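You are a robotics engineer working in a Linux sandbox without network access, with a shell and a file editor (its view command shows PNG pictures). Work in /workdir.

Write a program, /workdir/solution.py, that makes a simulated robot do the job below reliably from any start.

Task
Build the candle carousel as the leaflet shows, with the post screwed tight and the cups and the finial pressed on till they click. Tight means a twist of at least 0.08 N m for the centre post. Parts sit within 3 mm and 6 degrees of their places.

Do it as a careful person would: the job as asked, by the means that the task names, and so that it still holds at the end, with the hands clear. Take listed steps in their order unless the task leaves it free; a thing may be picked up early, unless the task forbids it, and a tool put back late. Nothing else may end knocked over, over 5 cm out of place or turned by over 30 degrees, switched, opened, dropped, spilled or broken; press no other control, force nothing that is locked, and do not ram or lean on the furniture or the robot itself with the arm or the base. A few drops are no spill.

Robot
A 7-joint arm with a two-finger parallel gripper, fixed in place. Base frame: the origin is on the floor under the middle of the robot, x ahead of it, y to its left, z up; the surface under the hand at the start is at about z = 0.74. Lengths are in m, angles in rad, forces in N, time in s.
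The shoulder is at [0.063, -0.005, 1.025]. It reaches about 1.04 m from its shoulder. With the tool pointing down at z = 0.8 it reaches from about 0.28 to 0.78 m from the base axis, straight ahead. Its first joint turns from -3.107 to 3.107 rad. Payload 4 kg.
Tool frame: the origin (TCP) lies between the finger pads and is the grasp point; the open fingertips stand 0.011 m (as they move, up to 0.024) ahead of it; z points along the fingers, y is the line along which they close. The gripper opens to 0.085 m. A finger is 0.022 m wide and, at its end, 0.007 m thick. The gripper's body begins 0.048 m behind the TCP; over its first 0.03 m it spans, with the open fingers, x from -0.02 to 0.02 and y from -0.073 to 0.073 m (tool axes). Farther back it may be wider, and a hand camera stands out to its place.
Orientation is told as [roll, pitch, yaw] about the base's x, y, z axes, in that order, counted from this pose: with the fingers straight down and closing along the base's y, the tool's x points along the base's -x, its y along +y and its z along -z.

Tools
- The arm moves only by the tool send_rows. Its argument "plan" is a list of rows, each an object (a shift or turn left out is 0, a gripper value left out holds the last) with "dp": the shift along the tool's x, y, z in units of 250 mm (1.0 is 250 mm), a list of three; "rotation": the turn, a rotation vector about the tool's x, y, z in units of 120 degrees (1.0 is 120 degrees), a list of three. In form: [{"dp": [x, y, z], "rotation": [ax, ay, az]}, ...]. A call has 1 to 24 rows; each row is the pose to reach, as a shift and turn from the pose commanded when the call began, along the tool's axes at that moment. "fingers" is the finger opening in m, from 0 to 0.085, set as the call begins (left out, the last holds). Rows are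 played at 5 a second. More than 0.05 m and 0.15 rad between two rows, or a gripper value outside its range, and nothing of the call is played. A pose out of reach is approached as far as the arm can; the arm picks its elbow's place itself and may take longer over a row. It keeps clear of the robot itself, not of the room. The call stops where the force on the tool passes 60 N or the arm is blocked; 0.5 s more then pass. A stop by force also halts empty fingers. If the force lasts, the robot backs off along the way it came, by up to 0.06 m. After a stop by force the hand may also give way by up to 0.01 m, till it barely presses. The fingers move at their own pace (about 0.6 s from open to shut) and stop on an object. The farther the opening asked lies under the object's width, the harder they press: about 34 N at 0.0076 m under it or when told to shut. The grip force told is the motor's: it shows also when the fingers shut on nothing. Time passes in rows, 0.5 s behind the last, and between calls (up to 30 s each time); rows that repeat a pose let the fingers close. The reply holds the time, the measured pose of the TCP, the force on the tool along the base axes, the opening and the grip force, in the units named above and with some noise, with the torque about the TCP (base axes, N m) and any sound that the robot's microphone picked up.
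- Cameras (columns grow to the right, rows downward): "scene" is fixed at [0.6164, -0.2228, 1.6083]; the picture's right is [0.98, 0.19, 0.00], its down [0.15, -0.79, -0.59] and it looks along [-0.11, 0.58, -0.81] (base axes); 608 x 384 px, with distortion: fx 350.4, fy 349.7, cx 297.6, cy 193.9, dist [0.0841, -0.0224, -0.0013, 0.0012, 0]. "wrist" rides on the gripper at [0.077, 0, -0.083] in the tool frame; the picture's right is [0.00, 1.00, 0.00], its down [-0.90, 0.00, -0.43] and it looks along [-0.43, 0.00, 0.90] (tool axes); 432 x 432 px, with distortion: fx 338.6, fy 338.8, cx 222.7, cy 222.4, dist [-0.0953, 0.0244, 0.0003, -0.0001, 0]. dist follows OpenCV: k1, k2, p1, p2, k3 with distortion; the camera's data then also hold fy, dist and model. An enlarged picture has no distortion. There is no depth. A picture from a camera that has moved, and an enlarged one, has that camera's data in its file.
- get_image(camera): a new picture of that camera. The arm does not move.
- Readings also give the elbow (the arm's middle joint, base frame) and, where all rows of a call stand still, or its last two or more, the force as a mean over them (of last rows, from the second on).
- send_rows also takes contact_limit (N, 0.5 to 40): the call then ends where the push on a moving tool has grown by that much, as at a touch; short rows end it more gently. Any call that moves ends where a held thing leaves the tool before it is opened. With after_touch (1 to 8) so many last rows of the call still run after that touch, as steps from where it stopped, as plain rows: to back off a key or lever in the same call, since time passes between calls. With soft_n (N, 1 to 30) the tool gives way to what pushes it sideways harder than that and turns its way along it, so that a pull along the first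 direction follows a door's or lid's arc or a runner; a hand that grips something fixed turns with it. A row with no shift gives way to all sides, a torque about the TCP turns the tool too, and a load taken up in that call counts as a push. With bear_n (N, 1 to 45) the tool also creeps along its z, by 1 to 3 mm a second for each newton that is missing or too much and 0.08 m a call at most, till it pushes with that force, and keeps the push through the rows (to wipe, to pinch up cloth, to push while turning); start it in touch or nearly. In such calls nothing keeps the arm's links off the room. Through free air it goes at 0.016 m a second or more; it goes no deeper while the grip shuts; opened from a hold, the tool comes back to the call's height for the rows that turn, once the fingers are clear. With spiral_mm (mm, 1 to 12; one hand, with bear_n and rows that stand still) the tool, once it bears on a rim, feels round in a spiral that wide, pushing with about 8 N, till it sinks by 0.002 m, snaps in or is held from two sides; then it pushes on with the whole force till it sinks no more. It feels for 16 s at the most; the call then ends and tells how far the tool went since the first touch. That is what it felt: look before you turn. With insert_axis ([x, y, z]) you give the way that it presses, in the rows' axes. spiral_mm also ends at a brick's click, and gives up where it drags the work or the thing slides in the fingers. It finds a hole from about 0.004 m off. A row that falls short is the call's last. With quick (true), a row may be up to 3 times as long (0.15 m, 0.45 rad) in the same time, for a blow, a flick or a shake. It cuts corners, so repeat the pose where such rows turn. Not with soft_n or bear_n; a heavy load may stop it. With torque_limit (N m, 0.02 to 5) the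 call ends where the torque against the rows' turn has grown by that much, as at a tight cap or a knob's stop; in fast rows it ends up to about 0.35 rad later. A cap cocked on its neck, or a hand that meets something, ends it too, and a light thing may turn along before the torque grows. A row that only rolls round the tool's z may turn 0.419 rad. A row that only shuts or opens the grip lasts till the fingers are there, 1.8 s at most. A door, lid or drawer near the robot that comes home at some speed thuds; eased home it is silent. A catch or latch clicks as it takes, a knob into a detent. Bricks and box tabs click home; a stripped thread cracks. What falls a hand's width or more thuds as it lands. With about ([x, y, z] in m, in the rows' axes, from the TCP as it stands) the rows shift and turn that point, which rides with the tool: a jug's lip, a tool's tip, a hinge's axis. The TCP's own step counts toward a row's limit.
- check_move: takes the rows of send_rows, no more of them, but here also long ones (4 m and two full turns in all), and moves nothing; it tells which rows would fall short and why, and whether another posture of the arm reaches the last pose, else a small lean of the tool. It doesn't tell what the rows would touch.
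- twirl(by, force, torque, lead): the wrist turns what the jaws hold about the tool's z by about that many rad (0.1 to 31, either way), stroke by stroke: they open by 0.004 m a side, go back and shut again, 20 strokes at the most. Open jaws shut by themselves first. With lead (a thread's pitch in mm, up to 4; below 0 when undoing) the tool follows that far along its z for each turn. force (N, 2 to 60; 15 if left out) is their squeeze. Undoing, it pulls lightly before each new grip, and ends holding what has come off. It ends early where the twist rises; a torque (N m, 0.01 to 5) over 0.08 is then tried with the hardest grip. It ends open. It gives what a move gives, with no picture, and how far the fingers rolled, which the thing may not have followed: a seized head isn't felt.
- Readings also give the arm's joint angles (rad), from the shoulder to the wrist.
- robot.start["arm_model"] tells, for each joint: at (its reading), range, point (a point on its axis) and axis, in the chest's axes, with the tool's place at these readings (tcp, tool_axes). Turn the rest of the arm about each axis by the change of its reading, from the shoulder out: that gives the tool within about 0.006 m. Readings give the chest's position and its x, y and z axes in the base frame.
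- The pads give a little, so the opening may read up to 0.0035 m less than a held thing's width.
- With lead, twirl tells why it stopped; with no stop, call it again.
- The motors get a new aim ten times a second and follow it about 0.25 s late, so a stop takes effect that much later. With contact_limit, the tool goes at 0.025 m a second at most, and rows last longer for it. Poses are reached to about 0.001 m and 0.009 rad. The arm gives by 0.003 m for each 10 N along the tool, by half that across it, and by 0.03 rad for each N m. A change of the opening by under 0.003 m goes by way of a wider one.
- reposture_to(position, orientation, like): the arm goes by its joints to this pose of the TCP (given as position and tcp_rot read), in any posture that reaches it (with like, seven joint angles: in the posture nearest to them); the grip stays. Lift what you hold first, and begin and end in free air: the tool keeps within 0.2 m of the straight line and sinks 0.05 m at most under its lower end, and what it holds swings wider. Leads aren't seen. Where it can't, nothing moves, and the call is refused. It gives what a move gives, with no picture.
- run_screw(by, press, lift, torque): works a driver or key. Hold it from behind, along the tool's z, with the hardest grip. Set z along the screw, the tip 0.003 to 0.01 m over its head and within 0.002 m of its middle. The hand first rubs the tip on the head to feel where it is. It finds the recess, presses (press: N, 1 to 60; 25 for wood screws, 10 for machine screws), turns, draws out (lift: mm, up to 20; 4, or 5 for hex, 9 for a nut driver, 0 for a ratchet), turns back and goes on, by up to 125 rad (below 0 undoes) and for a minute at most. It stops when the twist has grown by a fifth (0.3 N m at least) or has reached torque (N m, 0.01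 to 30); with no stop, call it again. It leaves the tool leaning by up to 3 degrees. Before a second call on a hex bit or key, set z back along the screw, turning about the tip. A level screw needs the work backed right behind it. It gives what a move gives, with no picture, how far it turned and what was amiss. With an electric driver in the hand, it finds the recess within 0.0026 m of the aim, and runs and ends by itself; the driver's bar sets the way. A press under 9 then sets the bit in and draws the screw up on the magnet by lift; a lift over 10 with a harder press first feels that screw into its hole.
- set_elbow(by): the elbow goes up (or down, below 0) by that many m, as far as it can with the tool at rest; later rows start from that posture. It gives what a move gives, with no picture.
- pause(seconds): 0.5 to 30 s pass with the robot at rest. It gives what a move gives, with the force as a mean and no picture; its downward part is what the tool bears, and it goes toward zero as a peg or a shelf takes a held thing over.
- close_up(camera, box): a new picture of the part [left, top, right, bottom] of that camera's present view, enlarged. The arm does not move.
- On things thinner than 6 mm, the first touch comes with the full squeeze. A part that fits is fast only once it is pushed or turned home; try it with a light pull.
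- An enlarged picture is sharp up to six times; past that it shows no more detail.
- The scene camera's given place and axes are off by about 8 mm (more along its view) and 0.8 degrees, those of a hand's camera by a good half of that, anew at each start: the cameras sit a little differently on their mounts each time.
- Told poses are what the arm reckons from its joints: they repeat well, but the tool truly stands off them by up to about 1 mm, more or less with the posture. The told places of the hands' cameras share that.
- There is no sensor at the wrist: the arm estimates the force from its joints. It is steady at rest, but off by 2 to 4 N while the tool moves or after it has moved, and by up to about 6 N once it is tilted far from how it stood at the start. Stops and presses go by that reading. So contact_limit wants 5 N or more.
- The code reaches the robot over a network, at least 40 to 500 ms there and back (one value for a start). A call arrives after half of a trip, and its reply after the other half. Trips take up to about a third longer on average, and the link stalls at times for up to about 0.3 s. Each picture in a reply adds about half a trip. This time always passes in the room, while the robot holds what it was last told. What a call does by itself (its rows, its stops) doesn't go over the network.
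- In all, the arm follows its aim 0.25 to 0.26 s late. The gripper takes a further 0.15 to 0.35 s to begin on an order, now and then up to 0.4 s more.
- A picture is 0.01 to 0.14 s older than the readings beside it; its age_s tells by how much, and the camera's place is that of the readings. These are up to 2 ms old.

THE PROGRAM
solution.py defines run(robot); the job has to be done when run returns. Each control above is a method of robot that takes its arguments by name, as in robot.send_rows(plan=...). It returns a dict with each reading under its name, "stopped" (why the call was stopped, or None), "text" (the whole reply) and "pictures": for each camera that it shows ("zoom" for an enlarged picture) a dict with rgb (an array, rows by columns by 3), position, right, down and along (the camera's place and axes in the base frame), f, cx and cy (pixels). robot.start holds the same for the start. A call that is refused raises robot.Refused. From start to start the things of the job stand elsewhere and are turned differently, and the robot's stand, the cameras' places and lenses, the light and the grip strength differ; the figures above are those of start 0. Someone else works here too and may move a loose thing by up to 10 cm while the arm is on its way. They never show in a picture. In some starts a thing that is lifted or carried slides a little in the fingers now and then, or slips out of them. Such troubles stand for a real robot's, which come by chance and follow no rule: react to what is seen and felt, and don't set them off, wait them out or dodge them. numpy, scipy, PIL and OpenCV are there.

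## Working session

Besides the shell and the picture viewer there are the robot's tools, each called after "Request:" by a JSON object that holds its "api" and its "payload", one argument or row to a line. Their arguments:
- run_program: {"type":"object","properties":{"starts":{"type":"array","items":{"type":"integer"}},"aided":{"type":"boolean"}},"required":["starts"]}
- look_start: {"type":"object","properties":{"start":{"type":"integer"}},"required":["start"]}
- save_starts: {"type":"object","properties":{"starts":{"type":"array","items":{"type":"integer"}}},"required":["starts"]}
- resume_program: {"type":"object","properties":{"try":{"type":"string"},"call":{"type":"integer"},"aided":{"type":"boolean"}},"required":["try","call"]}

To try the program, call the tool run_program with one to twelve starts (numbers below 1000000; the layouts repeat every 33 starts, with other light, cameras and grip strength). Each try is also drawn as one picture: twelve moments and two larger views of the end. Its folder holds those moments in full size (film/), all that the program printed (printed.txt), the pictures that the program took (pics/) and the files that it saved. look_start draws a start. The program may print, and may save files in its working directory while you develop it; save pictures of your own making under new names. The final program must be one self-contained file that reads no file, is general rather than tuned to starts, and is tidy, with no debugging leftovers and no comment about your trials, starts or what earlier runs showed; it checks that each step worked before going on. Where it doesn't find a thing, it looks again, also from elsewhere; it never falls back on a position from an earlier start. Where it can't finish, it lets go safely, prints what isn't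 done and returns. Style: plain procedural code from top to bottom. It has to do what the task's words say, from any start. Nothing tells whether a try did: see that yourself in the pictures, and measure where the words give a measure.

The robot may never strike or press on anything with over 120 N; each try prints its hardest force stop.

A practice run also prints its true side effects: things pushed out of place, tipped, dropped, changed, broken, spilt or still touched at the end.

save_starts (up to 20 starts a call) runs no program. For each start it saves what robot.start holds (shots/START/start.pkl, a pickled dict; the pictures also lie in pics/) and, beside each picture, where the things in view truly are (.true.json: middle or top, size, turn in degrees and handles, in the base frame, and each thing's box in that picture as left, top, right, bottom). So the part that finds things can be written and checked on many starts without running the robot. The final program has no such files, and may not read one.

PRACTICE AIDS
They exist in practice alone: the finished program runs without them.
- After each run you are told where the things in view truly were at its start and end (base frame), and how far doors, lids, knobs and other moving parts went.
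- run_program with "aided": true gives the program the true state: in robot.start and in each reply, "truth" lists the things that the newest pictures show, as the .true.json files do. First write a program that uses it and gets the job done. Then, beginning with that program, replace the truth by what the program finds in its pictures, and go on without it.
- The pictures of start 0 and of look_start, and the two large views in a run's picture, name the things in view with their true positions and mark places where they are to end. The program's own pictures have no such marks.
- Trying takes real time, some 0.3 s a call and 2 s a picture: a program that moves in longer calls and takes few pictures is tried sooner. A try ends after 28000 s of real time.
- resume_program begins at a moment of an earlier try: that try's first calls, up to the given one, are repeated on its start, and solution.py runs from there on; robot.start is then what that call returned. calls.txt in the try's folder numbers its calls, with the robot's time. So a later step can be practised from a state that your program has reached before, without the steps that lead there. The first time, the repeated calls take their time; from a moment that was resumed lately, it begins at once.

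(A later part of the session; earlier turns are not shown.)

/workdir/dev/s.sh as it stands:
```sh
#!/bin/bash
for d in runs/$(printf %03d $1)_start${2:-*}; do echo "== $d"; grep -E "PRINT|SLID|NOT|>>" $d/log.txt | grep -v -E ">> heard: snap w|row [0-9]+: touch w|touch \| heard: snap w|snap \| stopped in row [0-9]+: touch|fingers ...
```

Request:
{"api": "run_program", "payload": {
  "starts": [42,43,44,46,48,49,50,51,52,68,70,71],
  "aided": true
}}

```text
start 42: the program ran to its end; ended at 649 s after 311 calls; force stops 0; side effects: none; picture: runs/025_start42/film.png
truly, at the start (base frame, m): carousel foot middle [0.406, 0.43, 0.754], turned -43.0 degrees; tealight middle [0.509, 0.554, 0.749], turned 111.0 degrees; tealight middle [0.421, 0.633, 0.749], turned 68.0 degrees; tealight middle [0.299, 0.607, 0.749], turned -174.0 degrees; carousel fan middle [0.715, 0.228, 0.783], turned -45.0 degrees; hanging drop middle [0.481, 0.195, 0.777], turned -25.0 degrees; hanging drop middle [0.521, 0.175, 0.777], turned -25.0 degrees; hanging drop middle [0.562, 0.155, 0.778], turned -25.0 degrees; brass cup middle [0.172, 0.626, 0.752], turned -52.0 degrees; brass cup middle [0.252, 0.349, 0.752], turned 70.0 degrees; brass cup middle [0.091, 0.685, 0.752], turned -112.0 degrees; centre post middle [0.617, 0.348, 0.822], turned -45.0 degrees; flame finial middle [0.42, 0.231, 0.758], turned 134.0 degrees
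truly, at the end (base frame, m): carousel foot middle [0.406, 0.43, 0.754], turned -43.0 degrees; tealight middle [0.422, 0.376, 0.781], turned 158.0 degrees; tealight middle [0.351, 0.442, 0.781], turned 85.0 degrees; tealight middle [0.444, 0.471, 0.781], turned 129.0 degrees; carousel fan middle [0.395, 0.419, 0.898], turned -43.0 degrees; hanging drop middle [0.38, 0.512, 0.87], turned -69.0 degrees; hanging drop middle [0.49, 0.41, 0.87], turned -38.0 degrees; hanging drop middle [0.348, 0.366, 0.87], turned 67.0 degrees; brass cup middle [0.422, 0.376, 0.768], turned -5.0 degrees; brass cup middle [0.444, 0.471, 0.768], turned 87.0 degrees; brass cup middle [0.351, 0.442, 0.768], turned -95.0 degrees; centre post middle [0.406, 0.43, 0.826], turned -44.0 degrees; flame finial middle [0.405, 0.43, 0.93], turned 139.0 degrees; leaflet middle [0.694, 0.579, 0.873], turned -42.0 degrees; drop block middle [0.521, 0.175, 0.757], turned -25.0 degrees; peg board middle [0.684, 0.281, 0.76], turned -45.0 degrees
The carousel is built.

start 43: the program ran to its end; ended at 628 s after 311 calls; force stops 0; side effects: none; picture: runs/025_start43/film.png
truly, at the start (base frame, m): carousel foot middle [0.374, -0.037, 0.754], turned 7.0 degrees; tealight middle [0.338, 0.223, 0.749], turned 130.0 degrees; tealight middle [0.484, -0.176, 0.749], turned -99.0 degrees; tealight middle [0.618, 0.034, 0.749], turned -52.0 degrees; carousel fan middle [0.6, -0.304, 0.783], turned -91.0 degrees; hanging drop middle [0.409, -0.191, 0.777], turned -105.0 degrees; hanging drop middle [0.397, -0.234, 0.777], turned -105.0 degrees; hanging drop middle [0.385, -0.278, 0.778], turned -105.0 degrees; brass cup middle [0.694, 0.214, 0.752], turned -3.0 degrees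; brass cup middle [0.523, -0.073, 0.752], turned 123.0 degrees; brass cup middle [0.586, 0.106, 0.752], turned 81.0 degrees; centre post middle [0.617, -0.149, 0.822], turned -91.0 degrees; flame finial middle [0.465, -0.396, 0.758], turned 24.0 degrees; drop block middle [0.397, -0.234, 0.757], turned -105.0 degrees
truly, at the end (base frame, m): carousel foot middle [0.374, -0.036, 0.754], turned 6.0 degrees; tealight middle [0.328, -0.07, 0.781], turned -178.0 degrees; tealight middle [0.425, -0.058, 0.781], turned -138.0 degrees; tealight middle [0.368, 0.019, 0.781], turned -30.0 degrees; carousel fan middle [0.36, -0.03, 0.898], turned -114.0 degrees; hanging drop middle [0.383, -0.121, 0.87], turned -158.0 degrees; hanging drop middle [0.294, -0.002, 0.87], turned -24.0 degrees; hanging drop middle [0.442, 0.015, 0.87], turned -129.0 degrees; brass cup middle [0.367, 0.02, 0.768], turned 18.0 degrees; brass cup middle [0.329, -0.069, 0.768], turned 69.0 degrees; brass cup middle [0.425, -0.058, 0.768], turned 119.0 degrees; centre post middle [0.374, -0.036, 0.826], turned -84.0 degrees; flame finial middle [0.374, -0.036, 0.93], turned 30.0 degrees; drop block middle [0.397, -0.234, 0.757], turned -105.0 degrees; peg board middle [0.615, -0.244, 0.76], turned -91.0 degrees
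The carousel is built.

start 44: the program ran to its end; ended at 903 s after 378 calls; force stops 0; side effects: none; picture: runs/025_start44/film.png
truly, at the start (base frame, m): carousel foot middle [0.576, 0.206, 0.754], turned -40.0 degrees; tealight middle [0.398, 0.41, 0.749], turned -159.0 degrees; tealight middle [0.591, 0.396, 0.749], turned -97.0 degrees; tealight middle [0.388, 0.571, 0.749], turned -171.0 degrees; carousel fan middle [0.858, 0.016, 0.783], turned -50.0 degrees; hanging drop middle [0.661, 0.028, 0.777], turned -44.0 degrees; hanging drop middle [0.693, -0.004, 0.777], turned -44.0 degrees; hanging drop middle [0.725, -0.036, 0.778], turned -44.0 degrees; brass cup middle [0.425, 0.299, 0.752], turned -154.0 degrees; brass cup middle [0.531, 0.454, 0.752], turned -152.0 degrees; brass cup middle [0.362, 0.233, 0.752], turned -126.0 degrees; centre post middle [0.769, 0.144, 0.822], turned -50.0 degrees; flame finial middle [0.6, -0.018, 0.758], turned -30.0 degrees; drop block middle [0.693, -0.003, 0.757], turned -44.0 degrees; leaflet middle [0.761, 0.457, 0.873], turned -44.0 degrees; peg board middle [0.831, 0.072, 0.76], turned -50.0 degrees
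truly, at the end (base frame, m): carousel foot middle [0.576, 0.207, 0.754], turned -40.0 degrees; tealight middle [0.52, 0.216, 0.781], turned -124.0 degrees; tealight middle [0.612, 0.249, 0.781], turned -167.0 degrees; tealight middle [0.595, 0.154, 0.781], turned -151.0 degrees; carousel fan middle [0.566, 0.195, 0.898], turned -39.0 degrees; hanging drop middle [0.66, 0.193, 0.87], turned 81.0 degrees; hanging drop middle [0.522, 0.14, 0.87], turned -143.0 degrees; hanging drop middle [0.545, 0.288, 0.87], turned -71.0 degrees; brass cup middle [0.612, 0.25, 0.768], turned -119.0 degrees; brass cup middle [0.595, 0.154, 0.768], turned -124.0 degrees; brass cup middle [0.521, 0.216, 0.768], turned -105.0 degrees; centre post middle [0.576, 0.207, 0.826], turned -54.0 degrees; flame finial middle [0.576, 0.207, 0.93], turned -20.0 degrees; drop block middle [0.693, -0.003, 0.757], turned -44.0 degrees; leaflet middle [0.761, 0.457, 0.873], turned -44.0 degrees; peg board middle [0.831, 0.072, 0.76], turned -50.0 degrees
Trying again: the cup slipped out of the fingers
The carousel is built.

start 46: the program ran to its end; ended at 987 s after 477 calls; force stops 0; side effects: none; picture: runs/025_start46/film.png
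truly, at the start (base frame, m): carousel foot middle [0.377, -0.072, 0.754], turned -4.0 degrees; tealight middle [0.429, 0.162, 0.749], turned 154.0 degrees; tealight middle [0.649, -0.014, 0.749], turned 11.0 degrees; tealight middle [0.587, 0.189, 0.749], turned 49.0 degrees; carousel fan middle [0.568, -0.383, 0.783], turned -94.0 degrees; hanging drop middle [0.367, -0.228, 0.777], turned -117.0 degrees; hanging drop middle [0.346, -0.268, 0.777], turned -117.0 degrees; hanging drop middle [0.325, -0.308, 0.778], turned -117.0 degrees; brass cup middle [0.581, 0.0, 0.752], turned 109.0 degrees; brass cup middle [0.397, 0.3, 0.752], turned 5.0 degrees; brass cup middle [0.506, 0.142, 0.752], turned 157.0 degrees; centre post middle [0.594, -0.229, 0.822], turned -94.0 degrees; flame finial middle [0.497, -0.212, 0.758], turned 9.0 degrees; leaflet middle [0.802, -0.032, 0.873], turned -86.0 degrees
truly, at the end (base frame, m): carousel foot middle [0.377, -0.072, 0.754], turned -4.0 degrees; tealight middle [0.326, -0.096, 0.781], turned 105.0 degrees; tealight middle [0.382, -0.016, 0.781], turned -56.0 degrees; tealight middle [0.424, -0.104, 0.781], turned 41.0 degrees; carousel fan middle [0.364, -0.064, 0.898], turned -123.0 degrees; hanging drop middle [0.305, -0.025, 0.87], turned -31.0 degrees; hanging drop middle [0.372, -0.157, 0.869], turned 179.0 degrees; hanging drop middle [0.454, -0.034, 0.87], turned -123.0 degrees; brass cup middle [0.327, -0.096, 0.768], turned 149.0 degrees; brass cup middle [0.423, -0.104, 0.768], turned 46.0 degrees; brass cup middle [0.381, -0.016, 0.768], turned -177.0 degrees; centre post middle [0.377, -0.072, 0.826], turned -83.0 degrees; flame finial middle [0.377, -0.073, 0.93], turned 21.0 degrees; drop block middle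 [0.346, -0.268, 0.757], turned -117.0 degrees; peg board middle [0.587, -0.324, 0.76], turned -94.0 degrees
Trying again: the cup slipped out of the fingers
Trying again: the cup is not where it was
Trying again: the tealight slipped out of the fingers
Trying again: the tealight slipped out of the fingers
The carousel is built.

start 48: the program ran to its end; ended at 598 s after 321 calls; force stops 0; side effects: none; picture: runs/025_start48/film.png
truly, at the start (base frame, m): carousel foot middle [0.279, 0.48, 0.754], turned -101.0 degrees; tealight middle [0.454, 0.331, 0.749], turned 88.0 degrees; tealight middle [0.361, 0.628, 0.749], turned -133.0 degrees; tealight middle [0.26, 0.789, 0.749], turned -40.0 degrees; carousel fan middle [0.718, 0.262, 0.783], turned -51.0 degrees; hanging drop middle [0.542, 0.228, 0.777], turned -46.0 degrees; hanging drop middle [0.573, 0.195, 0.777], turned -46.0 degrees; hanging drop middle [0.604, 0.162, 0.778], turned -46.0 degrees; brass cup middle [0.507, 0.474, 0.752], turned 93.0 degrees; brass cup middle [0.455, 0.548, 0.752], turned -26.0 degrees; brass cup middle [0.328, 0.747, 0.752], turned 145.0 degrees; centre post middle [0.633, 0.393, 0.822], turned -51.0 degrees; flame finial middle [0.527, 0.279, 0.758], turned 146.0 degrees
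truly, at the end (base frame, m): carousel foot middle [0.279, 0.48, 0.754], turned -101.0 degrees; tealight middle [0.261, 0.533, 0.781], turned 107.0 degrees; tealight middle [0.242, 0.438, 0.781], turned 158.0 degrees; tealight middle [0.334, 0.47, 0.781], turned 10.0 degrees; carousel fan middle [0.284, 0.466, 0.898], turned 19.0 degrees; hanging drop middle [0.308, 0.398, 0.869], turned -101.0 degrees; hanging drop middle [0.195, 0.495, 0.87], turned 36.0 degrees; hanging drop middle [0.335, 0.545, 0.87], turned -101.0 degrees; brass cup middle [0.261, 0.533, 0.768], turned 129.0 degrees; brass cup middle [0.242, 0.438, 0.768], turned -7.0 degrees; brass cup middle [0.334, 0.47, 0.768], turned 180.0 degrees; centre post middle [0.279, 0.48, 0.826], turned -46.0 degrees; flame finial middle [0.279, 0.48, 0.93], turned 136.0 degrees
The carousel is built.

start 49: the program ran to its end; ended at 667 s after 325 calls; force stops 0; side effects: none; picture: runs/025_start49/film.png
truly, at the start (base frame, m): carousel foot middle [0.503, 0.278, 0.754], turned 131.0 degrees; tealight middle [0.354, 0.529, 0.749], turned 151.0 degrees; tealight middle [0.305, 0.599, 0.749], turned -133.0 degrees; tealight middle [0.419, 0.564, 0.749], turned 24.0 degrees; carousel fan middle [0.785, 0.115, 0.783], turned -55.0 degrees; hanging drop middle [0.53, 0.073, 0.777], turned -18.0 degrees; hanging drop middle [0.573, 0.059, 0.777], turned -18.0 degrees; hanging drop middle [0.616, 0.044, 0.778], turned -18.0 degrees; brass cup middle [0.242, 0.406, 0.752], turned -30.0 degrees; brass cup middle [0.498, 0.468, 0.752], turned 126.0 degrees; brass cup middle [0.177, 0.318, 0.752], turned -103.0 degrees; centre post middle [0.709, 0.251, 0.822], turned -55.0 degrees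; flame finial middle [0.721, -0.08, 0.758], turned 141.0 degrees
truly, at the end (base frame, m): carousel foot middle [0.503, 0.278, 0.754], turned 131.0 degrees; tealight middle [0.556, 0.259, 0.781], turned -154.0 degrees; tealight middle [0.493, 0.333, 0.781], turned 162.0 degrees; tealight middle [0.461, 0.241, 0.781], turned 34.0 degrees; carousel fan middle [0.506, 0.263, 0.898], turned 10.0 degrees; hanging drop middle [0.519, 0.193, 0.87], turned -67.0 degrees; hanging drop middle [0.57, 0.334, 0.87], turned -83.0 degrees; hanging drop middle [0.422, 0.306, 0.87], turned -9.0 degrees; brass cup middle [0.556, 0.259, 0.768], turned 11.0 degrees; brass cup middle [0.461, 0.241, 0.768], turned 151.0 degrees; brass cup middle [0.493, 0.333, 0.768], turned -62.0 degrees; centre post middle [0.503, 0.278, 0.826], turned -40.0 degrees; flame finial middle [0.503, 0.278, 0.93], turned 135.0 degrees; leaflet middle [0.72, 0.495, 0.873], turned -40.0 degrees; drop block middle [0.573, 0.059, 0.757], turned -18.0 degrees; peg board middle [0.763, 0.173, 0.76], turned -55.0 degrees
The carousel is built.

start 50: the program ran to its end; ended at 628 s after 314 calls; force stops 0; side effects: none; picture: runs/025_start50/film.png
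truly, at the start (base frame, m): carousel foot middle [0.479, 0.188, 0.754], turned 46.0 degrees; tealight middle [0.364, 0.353, 0.749], turned -9.0 degrees; tealight middle [0.59, 0.341, 0.749], turned -37.0 degrees; tealight middle [0.388, 0.44, 0.749], turned 42.0 degrees; carousel fan middle [0.924, 0.082, 0.783], turned -48.0 degrees; hanging drop middle [0.716, 0.094, 0.777], turned -69.0 degrees; hanging drop middle [0.732, 0.051, 0.777], turned -69.0 degrees; hanging drop middle [0.747, 0.009, 0.778], turned -69.0 degrees; brass cup middle [0.635, 0.447, 0.752], turned 63.0 degrees; brass cup middle [0.49, 0.467, 0.752], turned -62.0 degrees; brass cup middle [0.378, 0.524, 0.752], turned 17.0 degrees; centre post middle [0.832, 0.208, 0.822], turned -48.0 degrees; flame finial middle [0.712, 0.286, 0.758], turned -36.0 degrees; drop block middle [0.732, 0.052, 0.757], turned -69.0 degrees
truly, at the end (base frame, m): carousel foot middle [0.479, 0.187, 0.754], turned 46.0 degrees; tealight middle [0.466, 0.133, 0.781], turned 37.0 degrees; tealight middle [0.439, 0.226, 0.781], turned -21.0 degrees; tealight middle [0.533, 0.203, 0.781], turned -17.0 degrees; carousel fan middle [0.465, 0.183, 0.898], turned -74.0 degrees; hanging drop middle [0.542, 0.128, 0.87], turned -97.0 degrees; hanging drop middle [0.499, 0.272, 0.869], turned -126.0 degrees; hanging drop middle [0.396, 0.163, 0.87], turned 52.0 degrees; brass cup middle [0.465, 0.133, 0.768], turned 109.0 degrees; brass cup middle [0.439, 0.226, 0.768], turned -48.0 degrees; brass cup middle [0.533, 0.203, 0.768], turned 48.0 degrees; centre post middle [0.479, 0.187, 0.826], turned -47.0 degrees; flame finial middle [0.479, 0.188, 0.93], turned -35.0 degrees; drop block middle [0.732, 0.052,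 0.757], turned -69.0 degrees
The carousel is built.

start 51: the program ran to its end; ended at 668 s after 331 calls; force stops 0; side effects: none; picture: runs/025_start51/film.png
truly, at the start (base frame, m): carousel foot middle [0.45, 0.382, 0.754], turned -54.0 degrees; tealight middle [0.319, 0.537, 0.749], turned -15.0 degrees; tealight middle [0.29, 0.266, 0.749], turned -59.0 degrees; tealight middle [0.256, 0.629, 0.749], turned -145.0 degrees; carousel fan middle [0.685, 0.108, 0.783], turned -49.0 degrees; hanging drop middle [0.48, 0.216, 0.777], turned -50.0 degrees; hanging drop middle [0.509, 0.181, 0.777], turned -50.0 degrees; hanging drop middle [0.538, 0.146, 0.778], turned -50.0 degrees; brass cup middle [0.144, 0.62, 0.752], turned -149.0 degrees; brass cup middle [0.218, 0.569, 0.752], turned 78.0 degrees; brass cup middle [0.387, 0.747, 0.752], turned -4.0 degrees; centre post middle [0.594, 0.235, 0.822], turned -49.0 degrees; flame finial middle [0.49, 0.09, 0.758], turned 58.0 degrees; drop block middle [0.509, 0.182, 0.757], turned -50.0 degrees; leaflet middle [0.621, 0.542, 0.873], turned -51.0 degrees; peg board middle [0.657, 0.164, 0.76], turned -49.0 degrees
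truly, at the end (base frame, m): carousel foot middle [0.451, 0.383, 0.754], turned -53.0 degrees; tealight middle [0.457, 0.327, 0.781], turned 52.0 degrees; tealight middle [0.4, 0.405, 0.781], turned -53.0 degrees; tealight middle [0.496, 0.416, 0.781], turned 145.0 degrees; carousel fan middle [0.438, 0.374, 0.898], turned -54.0 degrees; hanging drop middle [0.381, 0.332, 0.87], turned -59.0 degrees; hanging drop middle [0.441, 0.468, 0.869], turned -60.0 degrees; hanging drop middle [0.529, 0.349, 0.87], turned -149.0 degrees; brass cup middle [0.399, 0.405, 0.768], turned -128.0 degrees; brass cup middle [0.496, 0.416, 0.768], turned 39.0 degrees; brass cup middle [0.457, 0.327, 0.768], turned 32.0 degrees; centre post middle [0.451, 0.383, 0.826], turned -41.0 degrees; flame finial middle [0.45, 0.383, 0.93], turned 48.0 degrees; leaflet middle [0.621, 0.542, 0.873], turned -51.0 degrees; drop block middle [0.509, 0.181, 0.757], turned -50.0 degrees; peg board middle [0.657, 0.163, 0.76], turned -49.0 degrees
The carousel is built.

start 52: the program ran to its end; ended at 743 s after 362 calls; force stops 0; side effects: none; picture: runs/025_start52/film.png
truly, at the start (base frame, m): carousel foot middle [0.574, 0.331, 0.754], turned 155.0 degrees; tealight middle [0.364, 0.345, 0.749], turned 125.0 degrees; tealight middle [0.304, 0.625, 0.749], turned 124.0 degrees; tealight middle [0.435, 0.221, 0.749], turned -158.0 degrees; carousel fan middle [0.889, 0.107, 0.783], turned -52.0 degrees; hanging drop middle [0.511, 0.09, 0.777], turned -37.0 degrees; hanging drop middle [0.547, 0.063, 0.777], turned -37.0 degrees; hanging drop middle [0.583, 0.035, 0.778], turned -37.0 degrees; brass cup middle [0.502, 0.603, 0.752], turned 113.0 degrees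; brass cup middle [0.412, 0.412, 0.752], turned 166.0 degrees; brass cup middle [0.413, 0.568, 0.752], turned -75.0 degrees; centre post middle [0.804, 0.238, 0.822], turned -52.0 degrees; flame finial middle [0.698, -0.012, 0.758], turned 14.0 degrees; drop block middle [0.547, 0.063, 0.757], turned -37.0 degrees
truly, at the end (base frame, m): carousel foot middle [0.574, 0.331, 0.754], turned 155.0 degrees; tealight middle [0.55, 0.281, 0.781], turned 130.0 degrees; tealight middle [0.543, 0.377, 0.781], turned 174.0 degrees; tealight middle [0.63, 0.335, 0.781], turned -167.0 degrees; carousel fan middle [0.559, 0.33, 0.898], turned -85.0 degrees; hanging drop middle [0.61, 0.408, 0.869], turned 47.0 degrees; hanging drop middle [0.624, 0.261, 0.87], turned -47.0 degrees; hanging drop middle [0.488, 0.323, 0.87], turned -32.0 degrees; brass cup middle [0.55, 0.28, 0.768], turned 57.0 degrees; brass cup middle [0.542, 0.377, 0.768], turned 142.0 degrees; brass cup middle [0.63, 0.336, 0.768], turned -100.0 degrees; centre post middle [0.574, 0.331, 0.826], turned -46.0 degrees; flame finial middle [0.574, 0.331, 0.93], turned 19.0 degrees; leaflet middle [0.82, 0.496, 0.873], turned -46.0 degrees; drop block middle [0.547, 0.063, 0.757], turned -37.0 degrees
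Trying again: the cup slipped out of the fingers
The carousel is built.

start 68: the program ran to its end; ended at 663 s after 324 calls; force stops 0; side effects: none; picture: runs/025_start68/film.png
truly, at the start (base frame, m): carousel foot middle [0.442, -0.067, 0.754], turned 99.0 degrees; tealight middle [0.33, 0.115, 0.749], turned 127.0 degrees; tealight middle [0.64, 0.202, 0.749], turned -7.0 degrees; tealight middle [0.529, 0.112, 0.749], turned 42.0 degrees; carousel fan middle [0.603, -0.406, 0.783], turned -92.0 degrees; hanging drop middle [0.431, -0.296, 0.777], turned -66.0 degrees; hanging drop middle [0.449, -0.338, 0.777], turned -66.0 degrees; hanging drop middle [0.467, -0.379, 0.778], turned -66.0 degrees; brass cup middle [0.531, 0.203, 0.752], turned 66.0 degrees; brass cup middle [0.444, 0.236, 0.752], turned -142.0 degrees; brass cup middle [0.632, -0.102, 0.752], turned -41.0 degrees; centre post middle [0.622, -0.251, 0.822], turned -92.0 degrees; flame finial middle [0.435, -0.232, 0.758], turned -177.0 degrees
truly, at the end (base frame, m): carousel foot middle [0.441, -0.067, 0.754], turned 99.0 degrees; tealight middle [0.477, -0.11, 0.781], turned -89.0 degrees; tealight middle [0.461, -0.015, 0.781], turned -72.0 degrees; tealight middle [0.387, -0.076, 0.781], turned 81.0 degrees; carousel fan middle [0.432, -0.055, 0.898], turned -140.0 degrees; hanging drop middle [0.526, -0.052, 0.869], turned 20.0 degrees; hanging drop middle [0.412, -0.147, 0.87], turned -132.0 degrees; hanging drop middle [0.386, 0.0, 0.87], turned -55.0 degrees; brass cup middle [0.386, -0.076, 0.768], turned 90.0 degrees; brass cup middle [0.461, -0.014, 0.768], turned -118.0 degrees; brass cup middle [0.477, -0.11, 0.768], turned -16.0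 degrees; centre post middle [0.441, -0.067, 0.826], turned -77.0 degrees; flame finial middle [0.442, -0.067, 0.93], turned -166.0 degrees; leaflet middle [0.8, -0.066, 0.873], turned -93.0 degrees
The carousel is built.

start 70: the program ran to its end; ended at 635 s after 311 calls; force stops 0; side effects: none; picture: runs/025_start70/film.png
truly, at the start (base frame, m): carousel foot middle [0.534, 0.426, 0.754], turned -135.0 degrees; tealight middle [0.406, 0.259, 0.749], turned -17.0 degrees; tealight middle [0.324, 0.619, 0.749], turned 20.0 degrees; tealight middle [0.27, 0.675, 0.749], turned 71.0 degrees; carousel fan middle [0.791, 0.148, 0.783], turned -43.0 degrees; hanging drop middle [0.504, 0.255, 0.777], turned -45.0 degrees; hanging drop middle [0.536, 0.223, 0.777], turned -45.0 degrees; hanging drop middle [0.568, 0.191, 0.778], turned -45.0 degrees; brass cup middle [0.502, 0.604, 0.752], turned 49.0 degrees; brass cup middle [0.37, 0.464, 0.752], turned -74.0 degrees; brass cup middle [0.191, 0.63, 0.752], turned -155.0 degrees; centre post middle [0.689, 0.266, 0.822], turned -43.0 degrees; flame finial middle [0.484, 0.141, 0.758], turned 127.0 degrees; drop block middle [0.536, 0.223, 0.757], turned -45.0 degrees
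truly, at the end (base frame, m): carousel foot middle [0.535, 0.426, 0.754], turned -135.0 degrees; tealight middle [0.481, 0.412, 0.781], turned 28.0 degrees; tealight middle [0.549, 0.479, 0.781], turned 20.0 degrees; tealight middle [0.575, 0.386, 0.781], turned 56.0 degrees; carousel fan middle [0.53, 0.411, 0.898], turned -16.0 degrees; hanging drop middle [0.511, 0.343, 0.87], turned 15.0 degrees; hanging drop middle [0.474, 0.488, 0.869], turned -45.0 degrees; hanging drop middle [0.618, 0.447, 0.87], turned -105.0 degrees; brass cup middle [0.574, 0.386, 0.768], turned 155.0 degrees; brass cup middle [0.549, 0.48, 0.768], turned -74.0 degrees; brass cup middle [0.48, 0.411, 0.768], turned -110.0 degrees; centre post middle [0.535, 0.426, 0.826], turned -36.0 degrees; flame finial middle [0.534, 0.426, 0.93], turned 126.0 degrees; drop block middle [0.536, 0.223, 0.757], turned -44.0 degrees; leaflet middle [0.735, 0.613, 0.873], turned -43.0 degrees; peg board middle [0.758, 0.2, 0.76], turned -43.0 degrees
The carousel is built.

start 71: the program ran to its end; ended at 689 s after 325 calls; force stops 0; side effects: none; picture: runs/025_start71/film.png
truly, at the start (base frame, m): carousel foot middle [0.529, 0.375, 0.754], turned -38.0 degrees; tealight middle [0.199, 0.556, 0.749], turned -43.0 degrees; tealight middle [0.327, 0.215, 0.749], turned -119.0 degrees; tealight middle [0.392, 0.275, 0.749], turned 138.0 degrees; carousel fan middle [0.814, 0.132, 0.783], turned -39.0 degrees; hanging drop middle [0.464, 0.214, 0.777], turned -46.0 degrees; hanging drop middle [0.495, 0.182, 0.777], turned -46.0 degrees; hanging drop middle [0.527, 0.149, 0.778], turned -46.0 degrees; brass cup middle [0.423, 0.49, 0.752], turned -80.0 degrees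; brass cup middle [0.195, 0.375, 0.752], turned 82.0 degrees; brass cup middle [0.293, 0.457, 0.752], turned 144.0 degrees; centre post middle [0.702, 0.24, 0.822], turned -39.0 degrees; flame finial middle [0.693, 0.081, 0.758], turned -81.0 degrees
truly, at the end (base frame, m): carousel foot middle [0.529, 0.375, 0.754], turned -38.0 degrees; tealight middle [0.55, 0.324, 0.781], turned 10.0 degrees; tealight middle [0.474, 0.383, 0.781], turned 173.0 degrees; tealight middle [0.564, 0.42, 0.781], turned 146.0 degrees; carousel fan middle [0.52, 0.363, 0.898], turned -38.0 degrees; hanging drop middle [0.615, 0.363, 0.869], turned -53.0 degrees; hanging drop middle [0.497, 0.455, 0.87], turned -69.0 degrees; hanging drop middle [0.476, 0.307, 0.87], turned 37.0 degrees; brass cup middle [0.55, 0.323, 0.768], turned -42.0 degrees; brass cup middle [0.474, 0.383, 0.768], turned 105.0 degrees; brass cup middle [0.564, 0.419, 0.768], turned -179.0 degrees; centre post middle [0.529, 0.375, 0.826], turned -31.0 degrees; flame finial middle [0.529, 0.375, 0.93], turned -72.0 degrees; leaflet middle [0.683, 0.547, 0.873], turned -46.0 degrees; drop block middle [0.495, 0.181, 0.757], turned -46.0 degrees
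The carousel is built.
```

```bash
cd /workdir; bash dev/s.sh 25
```

```text
== runs/025_start42
[505 c223]   SLID finial [0.   0.11 0.67] [-0.74  2.43  2.8 ]
[648 c311] PRINT The carousel is built.
== runs/025_start43
[486 c220]   SLID finial [-2.17  0.09  2.13] [ 0.05  1.72 -0.15]
[628 c311] PRINT The carousel is built.
== runs/025_start44
[400 c117]   >> stopped in row 7: the held thing left the tool; the commanded pose is now the measured one w 0.0000 g 19.2000
[504 c156] PRINT set down 0.0150 [0.24 0.54 0.78] 0.4348
[903 c378] PRINT The carousel is built.
== runs/025_start46
[217 c57]   >> stopped in row 4: the held thing left the tool; the commanded pose is now the measured one w 0.0000 g 23.9000
[342 c105] PRINT set down -0.0109 [0.56 0.3  0.78] -0.0371
[447 c152] PRINT the cup is not where it was
[795 c341]   SLID tealight [ 0.   -0.19  3.35] [ 0.08 -0.29 -0.15]
[890 c405]   SLID drop [-0.   -0.23 -0.42] [-3.28 -0.81 -1.76]
[987 c477] PRINT The carousel is built.
== runs/025_start48
[3 c2]   >> the forearm leant on something, up to 32 N | stops so far: 1 | stopped in row 2: the arm was blocked (arm near the robot's body); the commanded pose is now the measured one w 0.0851 g 0.2000
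[6 c3]   >> stops so far: 1 w 0.0851 g 0.1000
[9 c5]   >> stops so far: 1 w 0.0851 g 0.1000
[12 c7]   >> stops so far: 1 w 0.0851 g 0.1000
[20 c9]   >> stops so far: 1 w 0.0851 g 0.1000
[23 c11]   >> stops so far: 1 w 0.0851 g 0.0000
[26 c13]   >> stops so far: 1 w 0.0851 g 0.2000
[32 c15]   >> stops so far: 1 w 0.0851 g 0.0000
[34 c17]   >> stops so far: 1 w 0.0851 g 0.2000
[37 c19]   >> stops so far: 1 w 0.0851 g 0.1000
[39 c20]   >> out of reach, approached as far as the arm can: row 1 | stops so far: 1 w 0.0851 g 0.0000
[45 c22]   >> stops so far: 1 w 0.0344 g 0.0000
[48 c24]   >> stops so far: 1 w 0.0344 g 0.1000
[50 c25]   >> stops so far: 1 w 0.0344 g 0.2000
[52 c27]   >> stops so far: 1 w 0.0344 g 0.0000
[55 c28]   >> stops so far: 1 w 0.0344 g 0.0000
[56 c29]   >> stops so far: 1 w 0.0120 g 34.3000
[58 c31]   >> stops so far: 1 w 0.0120 g 34.3000
[62 c32]   >> stops so far: 1 w 0.0120 g 34.8000
[64 c35]   >> stops so far: 1 w 0.0120 g 34.6000
[66 c38]   >> stops so far: 1 w 0.0120 g 34.7000
[70 c40]   >> stops so far: 1 w 0.0339 g 0.0000
[71 c41]   >> stops so far: 1 w 0.0339 g 0.0000
[72 c43]   >> stops so far: 1 w 0.0339 g 0.1000
[74 c44]   >> stops so far: 1 w 0.0120 g 35.3000
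[198 c48]   >> stops so far: 1 w 0.0339 g 0.1000
[200 c49]   >> stops so far: 1 w 0.0339 g 0.1000
[203 c51]   >> stops so far: 1 w 0.0600 g 0.1000
[206 c53]   >> stops so far: 1 w 0.0600 g 0.0000
[208 c55]   >> stops so far: 1 w 0.0600 g 0.0000
[210 c56]   >> stops so far: 1 w 0.0600 g 0.0000
[212 c57]   >> stops so far: 1 w 0.0448 g 34.1000
[214 c59]   >> stops so far: 1 w 0.0448 g 35.0000
[217 c60]   >> stops so far: 1 w 0.0448 g 34.5000
[219 c63]   >> stops so far: 1 w 0.0448 g 34.3000
[221 c66]   >> stops so far: 1 w 0.0448 g 34.0000
[222 c67]   >> stops so far: 1 w 0.0448 g 34.6000
[226 c68]   >> heard: snap | stops so far: 1 w 0.0448 g 34.6000
[228 c69]   >> stops so far: 1 w 0.0595 g 0.1000
[229 c70]   >> stops so far: 1 w 0.0595 g 0.0000
[231 c71]   >> stops so far: 1 w 0.0000 g 26.7000
[232 c72]   >> stops so far: 1 w 0.0000 g 26.7000
[239 c74]   >> stops so far: 1 w 0.0248 g 0.1000
[240 c75]   >> stops so far: 1 w 0.0600 g 0.1000
[243 c77]   >> stops so far: 1 w 0.0600 g 0.0000
[247 c79]   >> stops so far: 1 w 0.0600 g 0.1000
[249 c81]   >> stops so far: 1 w 0.0600 g 0.1000
[250 c82]   >> stops so far: 1 w 0.0600 g 0.1000
[252 c83]   >> stops so far: 1 w 0.0600 g 0.1000
[253 c84]   >> stops so far: 1 w 0.0448 g 34.6000
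[256 c86]   >> stops so far: 1 w 0.0448 g 34.5000
[260 c87]   >> stops so far: 1 w 0.0448 g 34.2000
[262 c90]   >> stops so far: 1 w 0.0448 g 35.3000
[264 c93]   >> stops so far: 1 w 0.0448 g 34.4000
[269 c94]   >> heard: snap | stops so far: 1 w 0.0448 g 34.4000
[271 c95]   >> stops so far: 1 w 0.0600 g 0.1000
[272 c96]   >> stops so far: 1 w 0.0600 g 0.0000
[274 c97]   >> stops so far: 1 w 0.0000 g 27.8000
[275 c98]   >> stops so far: 1 w 0.0000 g 28.0000
[281 c100]   >> stops so far: 1 w 0.0248 g 0.1000
[283 c101]   >> stops so far: 1 w 0.0600 g 0.1000
[287 c103]   >> stops so far: 1 w 0.0600 g 0.0000
[289 c105]   >> stops so far: 1 w 0.0600 g 0.1000
[292 c106]   >> stops so far: 1 w 0.0600 g 0.0000
[293 c108]   >> stops so far: 1 w 0.0600 g 0.0000
[295 c109]   >> stops so far: 1 w 0.0600 g 0.0000
[297 c110]   >> stops so far: 1 w 0.0448 g 34.1000
[299 c112]   >> stops so far: 1 w 0.0448 g 34.8000
[303 c113]   >> stops so far: 1 w 0.0448 g 34.9000
[304 c114]   >> out of reach, approached as far as the arm can: row 1 | stops so far: 1 w 0.0448 g 35.0000
[306 c117]   >> stops so far: 1 w 0.0448 g 34.8000
[308 c120]   >> stops so far: 1 w 0.0448 g 34.6000
[313 c121]   >> heard: snap | stops so far: 1 w 0.0448 g 35.0000
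[314 c122]   >> stops so far: 1 w 0.0608 g 0.0000
[316 c123]   >> stops so far: 1 w 0.0608 g 0.1000
[317 c124]   >> stops so far: 1 w 0.0000 g 19.0000
[319 c125]   >> stops so far: 1 w 0.0000 g 19.0000
[325 c127]   >> stops so far: 1 w 0.0248 g 0.1000
[326 c128]   >> stops so far: 1 w 0.0600 g 0.0000
[329 c130]   >> stops so far: 1 w 0.0528 g 0.1000
[332 c132]   >> stops so far: 1 w 0.0528 g 0.1000
[334 c134]   >> stops so far: 1 w 0.0528 g 0.1000
[336 c135]   >> stops so far: 1 w 0.0528 g 0.1000
[337 c136]   >> stops so far: 1 w 0.0381 g 29.3000
[339 c138]   >> stops so far: 1 w 0.0381 g 29.7000
[343 c139]   >> stops so far: 1 w 0.0381 g 29.4000
[345 c142]   >> stops so far: 1 w 0.0381 g 29.5000
[347 c145]   >> stops so far: 1 w 0.0381 g 29.4000
[349 c146]   >> stops so far: 1 w 0.0381 g 28.9000
[351 c147]   >> stops so far: 1 w 0.0536 g 0.1000
[352 c148]   >> stops so far: 1 w 0.0536 g 0.1000
[356 c150]   >> stops so far: 1 w 0.0536 g 0.1000
[359 c152]   >> stops so far: 1 w 0.0536 g 0.0000
[360 c154]   >> stops so far: 1 w 0.0536 g 0.1000
[362 c155]   >> stops so far: 1 w 0.0536 g 0.0000
[364 c156]   >> stops so far: 1 w 0.0376 g 21.3000
[366 c158]   >> stops so far: 1 w 0.0376 g 21.3000
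[370 c159]   >> stops so far: 1 w 0.0376 g 21.1000
[373 c162]   >> stops so far: 1 w 0.0376 g 21.1000
[374 c165]   >> stops so far: 1 w 0.0376 g 21.1000
[377 c166]   >> stops so far: 1 w 0.0376 g 20.8000
[378 c167]   >> stops so far: 1 w 0.0536 g 0.1000
[379 c168]   >> stops so far: 1 w 0.0536 g 0.1000
[384 c170]   >> stops so far: 1 w 0.0536 g 0.1000
[388 c172]   >> stops so far: 1 w 0.0531 g 0.2000
[389 c174]   >> stops so far: 1 w 0.0531 g 0.0000
[391 c175]   >> stops so far: 1 w 0.0536 g 0.1000
[393 c176]   >> stops so far: 1 w 0.0376 g 21.6000
[395 c178]   >> stops so far: 1 w 0.0376 g 21.5000
[398 c179]   >> stops so far: 1 w 0.0376 g 20.7000
[400 c180]   >> out of reach, approached as far as the arm can: row 1 | stops so far: 1 w 0.0376 g 21.2000
[402 c183]   >> stops so far: 1 w 0.0376 g 21.1000
[404 c186]   >> stops so far: 1 w 0.0376 g 21.1000
[406 c187]   >> stops so far: 1 w 0.0376 g 20.8000
[407 c188]   >> stops so far: 1 w 0.0536 g 0.0000
[409 c189]   >> stops so far: 1 w 0.0536 g 0.0000
[413 c191]   >> stops so far: 1 w 0.0344 g 0.1000
[418 c193]   >> stops so far: 1 w 0.0344 g 0.1000
[420 c194]   >> stops so far: 1 w 0.0344 g 0.1000
[422 c196]   >> stops so far: 1 w 0.0344 g 0.1000
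[424 c197]   >> stops so far: 1 w 0.0344 g 0.1000
[426 c198]   >> stops so far: 1 w 0.0157 g 34.6000
[428 c200]   >> stops so far: 1 w 0.0157 g 34.1000
[432 c201]   >> stops so far: 1 w 0.0157 g 35.0000
[432 c202]   SLID fan [-0.    0.12  3.71] [-0.17  0.55  0.13]
[435 c204]   >> stops so far: 1 w 0.0157 g 35.3000
[437 c207]   >> stops so far: 1 w 0.0157 g 35.0000
[440 c208]   >> stops so far: 1 w 0.0157 g 34.8000
[442 c209]   >> stops so far: 1 w 0.0339 g 0.1000
[443 c210]   >> stops so far: 1 w 0.0339 g 0.0000
[446 c212]   >> stops so far: 1 w 0.0360 g 0.1000
[450 c214]   >> stops so far: 1 w 0.0360 g 0.1000
[452 c216]   >> stops so far: 1 w 0.0360 g 0.0000
[454 c217]   >> stops so far: 1 w 0.0360 g 0.0000
[455 c218]   >> stops so far: 1 w 0.0195 g 34.6000
[457 c220]   >> stops so far: 1 w 0.0195 g 34.4000
[460 c221]   >> stops so far: 1 w 0.0195 g 34.8000
[462 c224]   >> stops so far: 1 w 0.0195 g 34.9000
[464 c227]   >> stops so far: 1 w 0.0195 g 35.3000
[465 c228]   >> stops so far: 1 w 0.0195 g 34.7000
[470 c229]   >> heard: snap | stops so far: 1 w 0.0195 g 34.1000
[472 c230]   >> stops so far: 1 w 0.0365 g 0.0000
[474 c231]   >> stops so far: 1 w 0.0365 g 0.0000
[478 c233]   >> stops so far: 1 w 0.0304 g 0.1000
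[482 c235]   >> stops so far: 1 w 0.0304 g 0.1000
[483 c237]   >> stops so far: 1 w 0.0304 g 0.0000
[484 c238]   >> stops so far: 1 w 0.0304 g 0.1000
[486 c239]   >> stops so far: 1 w 0.0304 g 0.0000
[487 c240]   >> stops so far: 1 w 0.0141 g 34.8000
[490 c242]   >> stops so far: 1 w 0.0141 g 34.6000
[495 c243]   >> stops so far: 1 w 0.0141 g 35.0000
[497 c246]   >> stops so far: 1 w 0.0141 g 34.8000
[500 c249]   >> stops so far: 1 w 0.0141 g 35.1000
[503 c251]   >> stops so far: 1 w 0.0141 g 34.5000
[506 c253]   >> stops so far: 1 w 0.0141 g 35.0000
[507 c254]   >> stops so far: 1 w 0.0301 g 0.1000
[509 c255]   >> stops so far: 1 w 0.0301 g 0.0000
[514 c257]   >> stops so far: 1 w 0.0301 g 0.0000
[518 c259]   >> stops so far: 1 w 0.0301 g 0.0000
[519 c261]   >> stops so far: 1 w 0.0301 g 0.0000
[520 c262]   >> stops so far: 1 w 0.0301 g 0.1000
[522 c263]   >> stops so far: 1 w 0.0301 g 0.0000
[523 c264]   >> stops so far: 1 w 0.0141 g 35.1000
[526 c266]   >> stops so far: 1 w 0.0141 g 34.6000
[528 c267]   >> stops so far: 1 w 0.0141 g 34.7000
[532 c270]   >> stops so far: 1 w 0.0141 g 34.4000
[533 c271]   >> stops so far: 1 w 0.0141 g 34.5000
[536 c274]   >> stops so far: 1 w 0.0141 g 34.2000
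[538 c276]   >> stops so far: 1 w 0.0141 g 34.6000
[540 c277]   >> stops so far: 1 w 0.0141 g 34.9000
[544 c279]   >> stops so far: 1 w 0.0141 g 34.6000
[545 c280]   >> stops so far: 1 w 0.0301 g 0.0000
[547 c281]   >> stops so far: 1 w 0.0301 g 0.1000
[550 c283]   >> stops so far: 1 w 0.0301 g 0.1000
[554 c285]   >> stops so far: 1 w 0.0301 g 0.1000
[556 c287]   >> stops so far: 1 w 0.0301 g 0.1000
[557 c288]   >> stops so far: 1 w 0.0301 g 0.0000
[558 c289]   >> stops so far: 1 w 0.0144 g 34.5000
[561 c291]   >> stops so far: 1 w 0.0144 g 35.0000
[564 c292]   >> stops so far: 1 w 0.0144 g 34.6000
[568 c295]   >> stops so far: 1 w 0.0144 g 35.1000
[572 c298]   >> stops so far: 1 w 0.0144 g 35.0000
[573 c300]   >> stops so far: 1 w 0.0144 g 34.6000
[574 c301]   >> stops so far: 1 w 0.0144 g 34.5000
[575 c302]   >> stops so far: 1 w 0.0144 g 34.8000
[578 c303]   >> stops so far: 1 w 0.0144 g 34.5000
[580 c305]   >> stops so far: 1 w 0.0144 g 34.6000
[583 c306]   >> stops so far: 1 w 0.0144 g 34.3000
[584 c307]   >> stops so far: 1 w 0.0296 g 0.1000
[585 c308]   >> stops so far: 1 w 0.0301 g 0.0000
[589 c310]   >> stops so far: 1 w 0.0851 g 0.0000
[595 c318]   >> stops so far: 1 w 0.0851 g 0.0000
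[598 c321]   >> stops so far: 1 w 0.0851 g 0.0000
[598 c321] PRINT The carousel is built.
== runs/025_start49
[667 c325] PRINT The carousel is built.
== runs/025_start50
[628 c314] PRINT The carousel is built.
== runs/025_start51
[668 c331] PRINT The carousel is built.
== runs/025_start52
[218 c59]   >> stopped in row 4: the held thing left the tool; the commanded pose is now the measured one w 0.0000 g 33.2000
[743 c362] PRINT The carousel is built.
== runs/025_start68
[510 c228]   SLID finial [-2.17 -0.08  2.16] [-0.53  1.79  1.76]
[663 c324] PRINT The carousel is built.
== runs/025_start70
[634 c311] PRINT The carousel is built.
== runs/025_start71
[532 c232]   SLID finial [-2.06 -0.02  2.95] [-0.52  3.    1.66]
[688 c325] PRINT The carousel is built.
```

View /workdir/runs/025_start46/film.png

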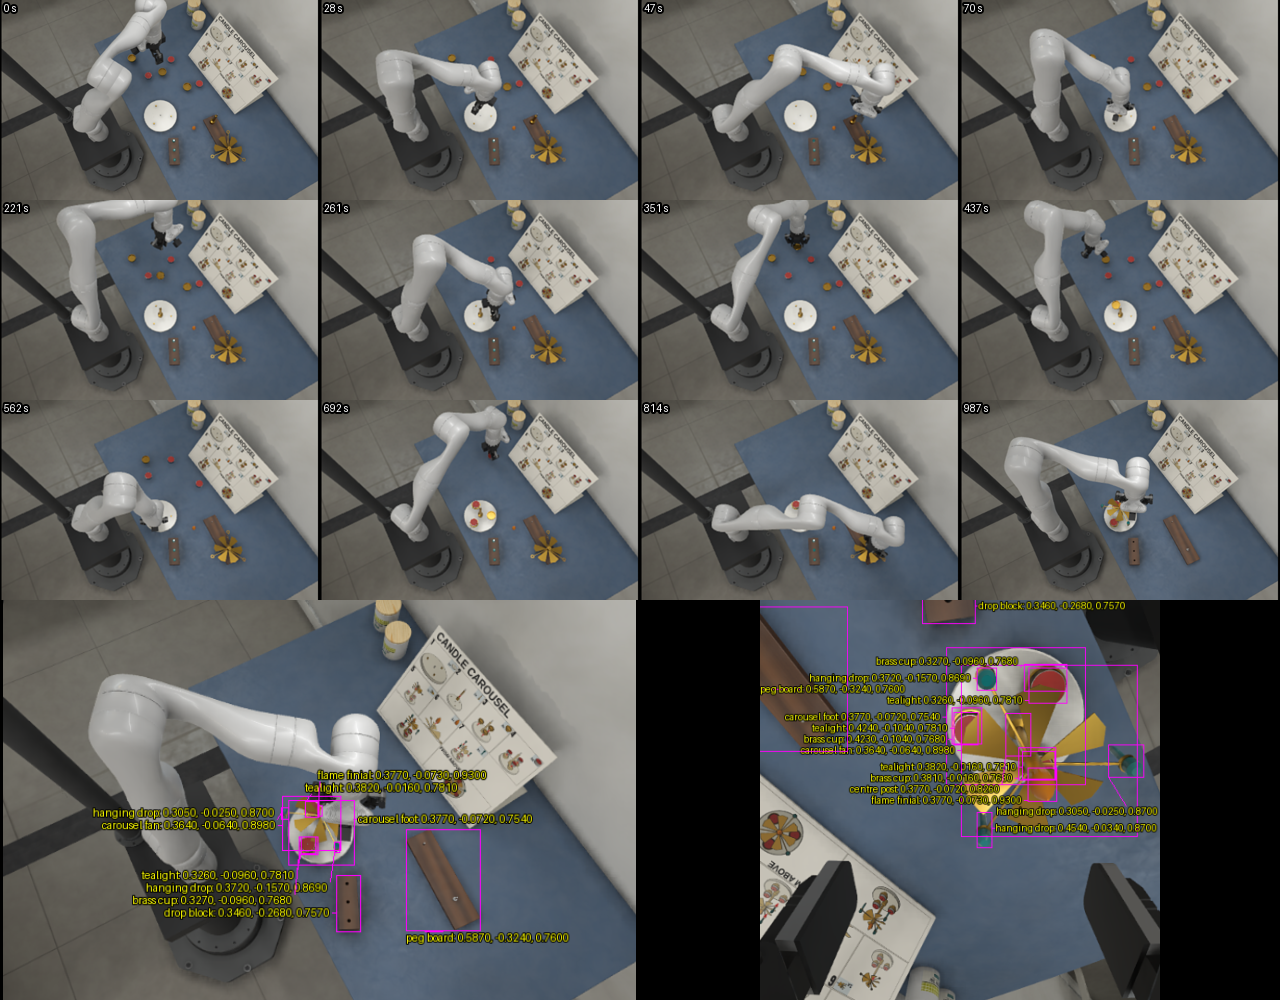

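```bash
cd /workdir; sed -i 's/|slipped out|heard: thud"/|slipped out|heard: thud|>> (heard: snap . )?stops so far: [0-9]+ w"/' dev/s.sh; head -8 runs/025_start48/calls.txt | cut -c1-600; head -12 runs/025_start48/log.txt | cut -c1-300; ls runs/025_start48/pics | head; ls runs/025_start48/film; grep -l "leant" runs/*/log.txt; grep -h "leant" runs/*/log.txt | cut -c1-260
```

```text
1 1.3 s send_rows
2 2.7 s send_rows
3 6.4 s send_rows
4 6.5 s close_up
5 9.1 s send_rows
6 9.2 s close_up
7 11.8 s send_rows
8 11.9 s close_up
[3 c2]   >> the forearm leant on something, up to 32 N | stops so far: 1 | stopped in row 2: the arm was blocked (arm near the robot's body); the commanded pose is now the measured one w 0.0851 g 0.2000 q [ 1.38  0.13 -0.11  1.56  0.01  1.45  1.65]
[6 c3]   >> stops so far: 1 w 0.0851 g 0.1000 q [ 1.44  0.06 -0.03  1.62  0.    0.9  -0.  ]
[9 c5]   >> stops so far: 1 w 0.0851 g 0.1000 q [ 1.02  0.06  0.24  1.61 -0.02  0.93  0.02]
[12 c7]   >> stops so far: 1 w 0.0851 g 0.1000 q [ 0.61  0.05  0.52  1.62 -0.06  0.93  0.06]
[12 c8] survey 0.1315 1.4661 leaflet (array([0.56, 0.58, 0.74]), np.float64(0.7330382858376184)) missing []
[12 c8]     foot [278.5 472.9 740.2] yaw 109.3 slant 0.1 sc 0.86 m 0.87 |T d [-0.5 -7.1  0.2] yaw -101.0 tilt 0
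[12 c8]     fan [724.5 269.2 760.5] yaw 98.2 slant 0.0 sc 0.73 m 0.99 |T d [ 6.5  7.3 -0.5] yaw -51.0 tilt 0
[12 c8]     post [628.9 386.9 752. ] yaw 0.0 slant 0.1 sc 0.74 m 0.94 |T d [-4.1 -6.1  0. ] yaw -51.0 tilt 0
[12 c8]     cup [328.1 739.1 740. ] yaw 0.0 slant 0.0 sc 0.85 m 0.95 |T d [ 0.2 -7.9 -0. ] yaw 145.0 tilt 0
[12 c8]     cup [503.5 469.  740. ] yaw -0.0 slant 0.0 sc 0.88 m 0.90 |T d [-3.5 -5.   0. ] yaw 93.0 tilt 0
[12 c8]     cup [451.8 543.7 740. ] yaw -0.0 slant 0.0 sc 0.86 m 0.88 |T d [-3.2 -4.3  0. ] yaw -26.0 tilt 0
[12 c8]     tealight [261.1 782.  740. ] yaw -0.0 slant 0.0 sc 0.91 m 1.00 |T d [ 1.1 -7.  -0. ] yaw -40.0 tilt 0
000_scene.json
000_scene.png
000_wrist.json
000_wrist.png
005_zoom.json
005_zoom.png
007_zoom.json
007_zoom.png
010_zoom.json
010_zoom.png
00_0s.png
01_20s.png
02_37s.png
03_59s.png
04_134s.png
05_219s.png
06_274s.png
07_323s.png
08_384s.png
09_452s.png
10_533s.png
11_598s.png
runs/025_start48/log.txt
[3 c2]   >> the forearm leant on something, up to 32 N | stops so far: 1 | stopped in row 2: the arm was blocked (arm near the robot's body); the commanded pose is now the measured one w 0.0851 g 0.2000 q [ 1.38  0.13 -0.11  1.56  0.01  1.45  1.65]
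```

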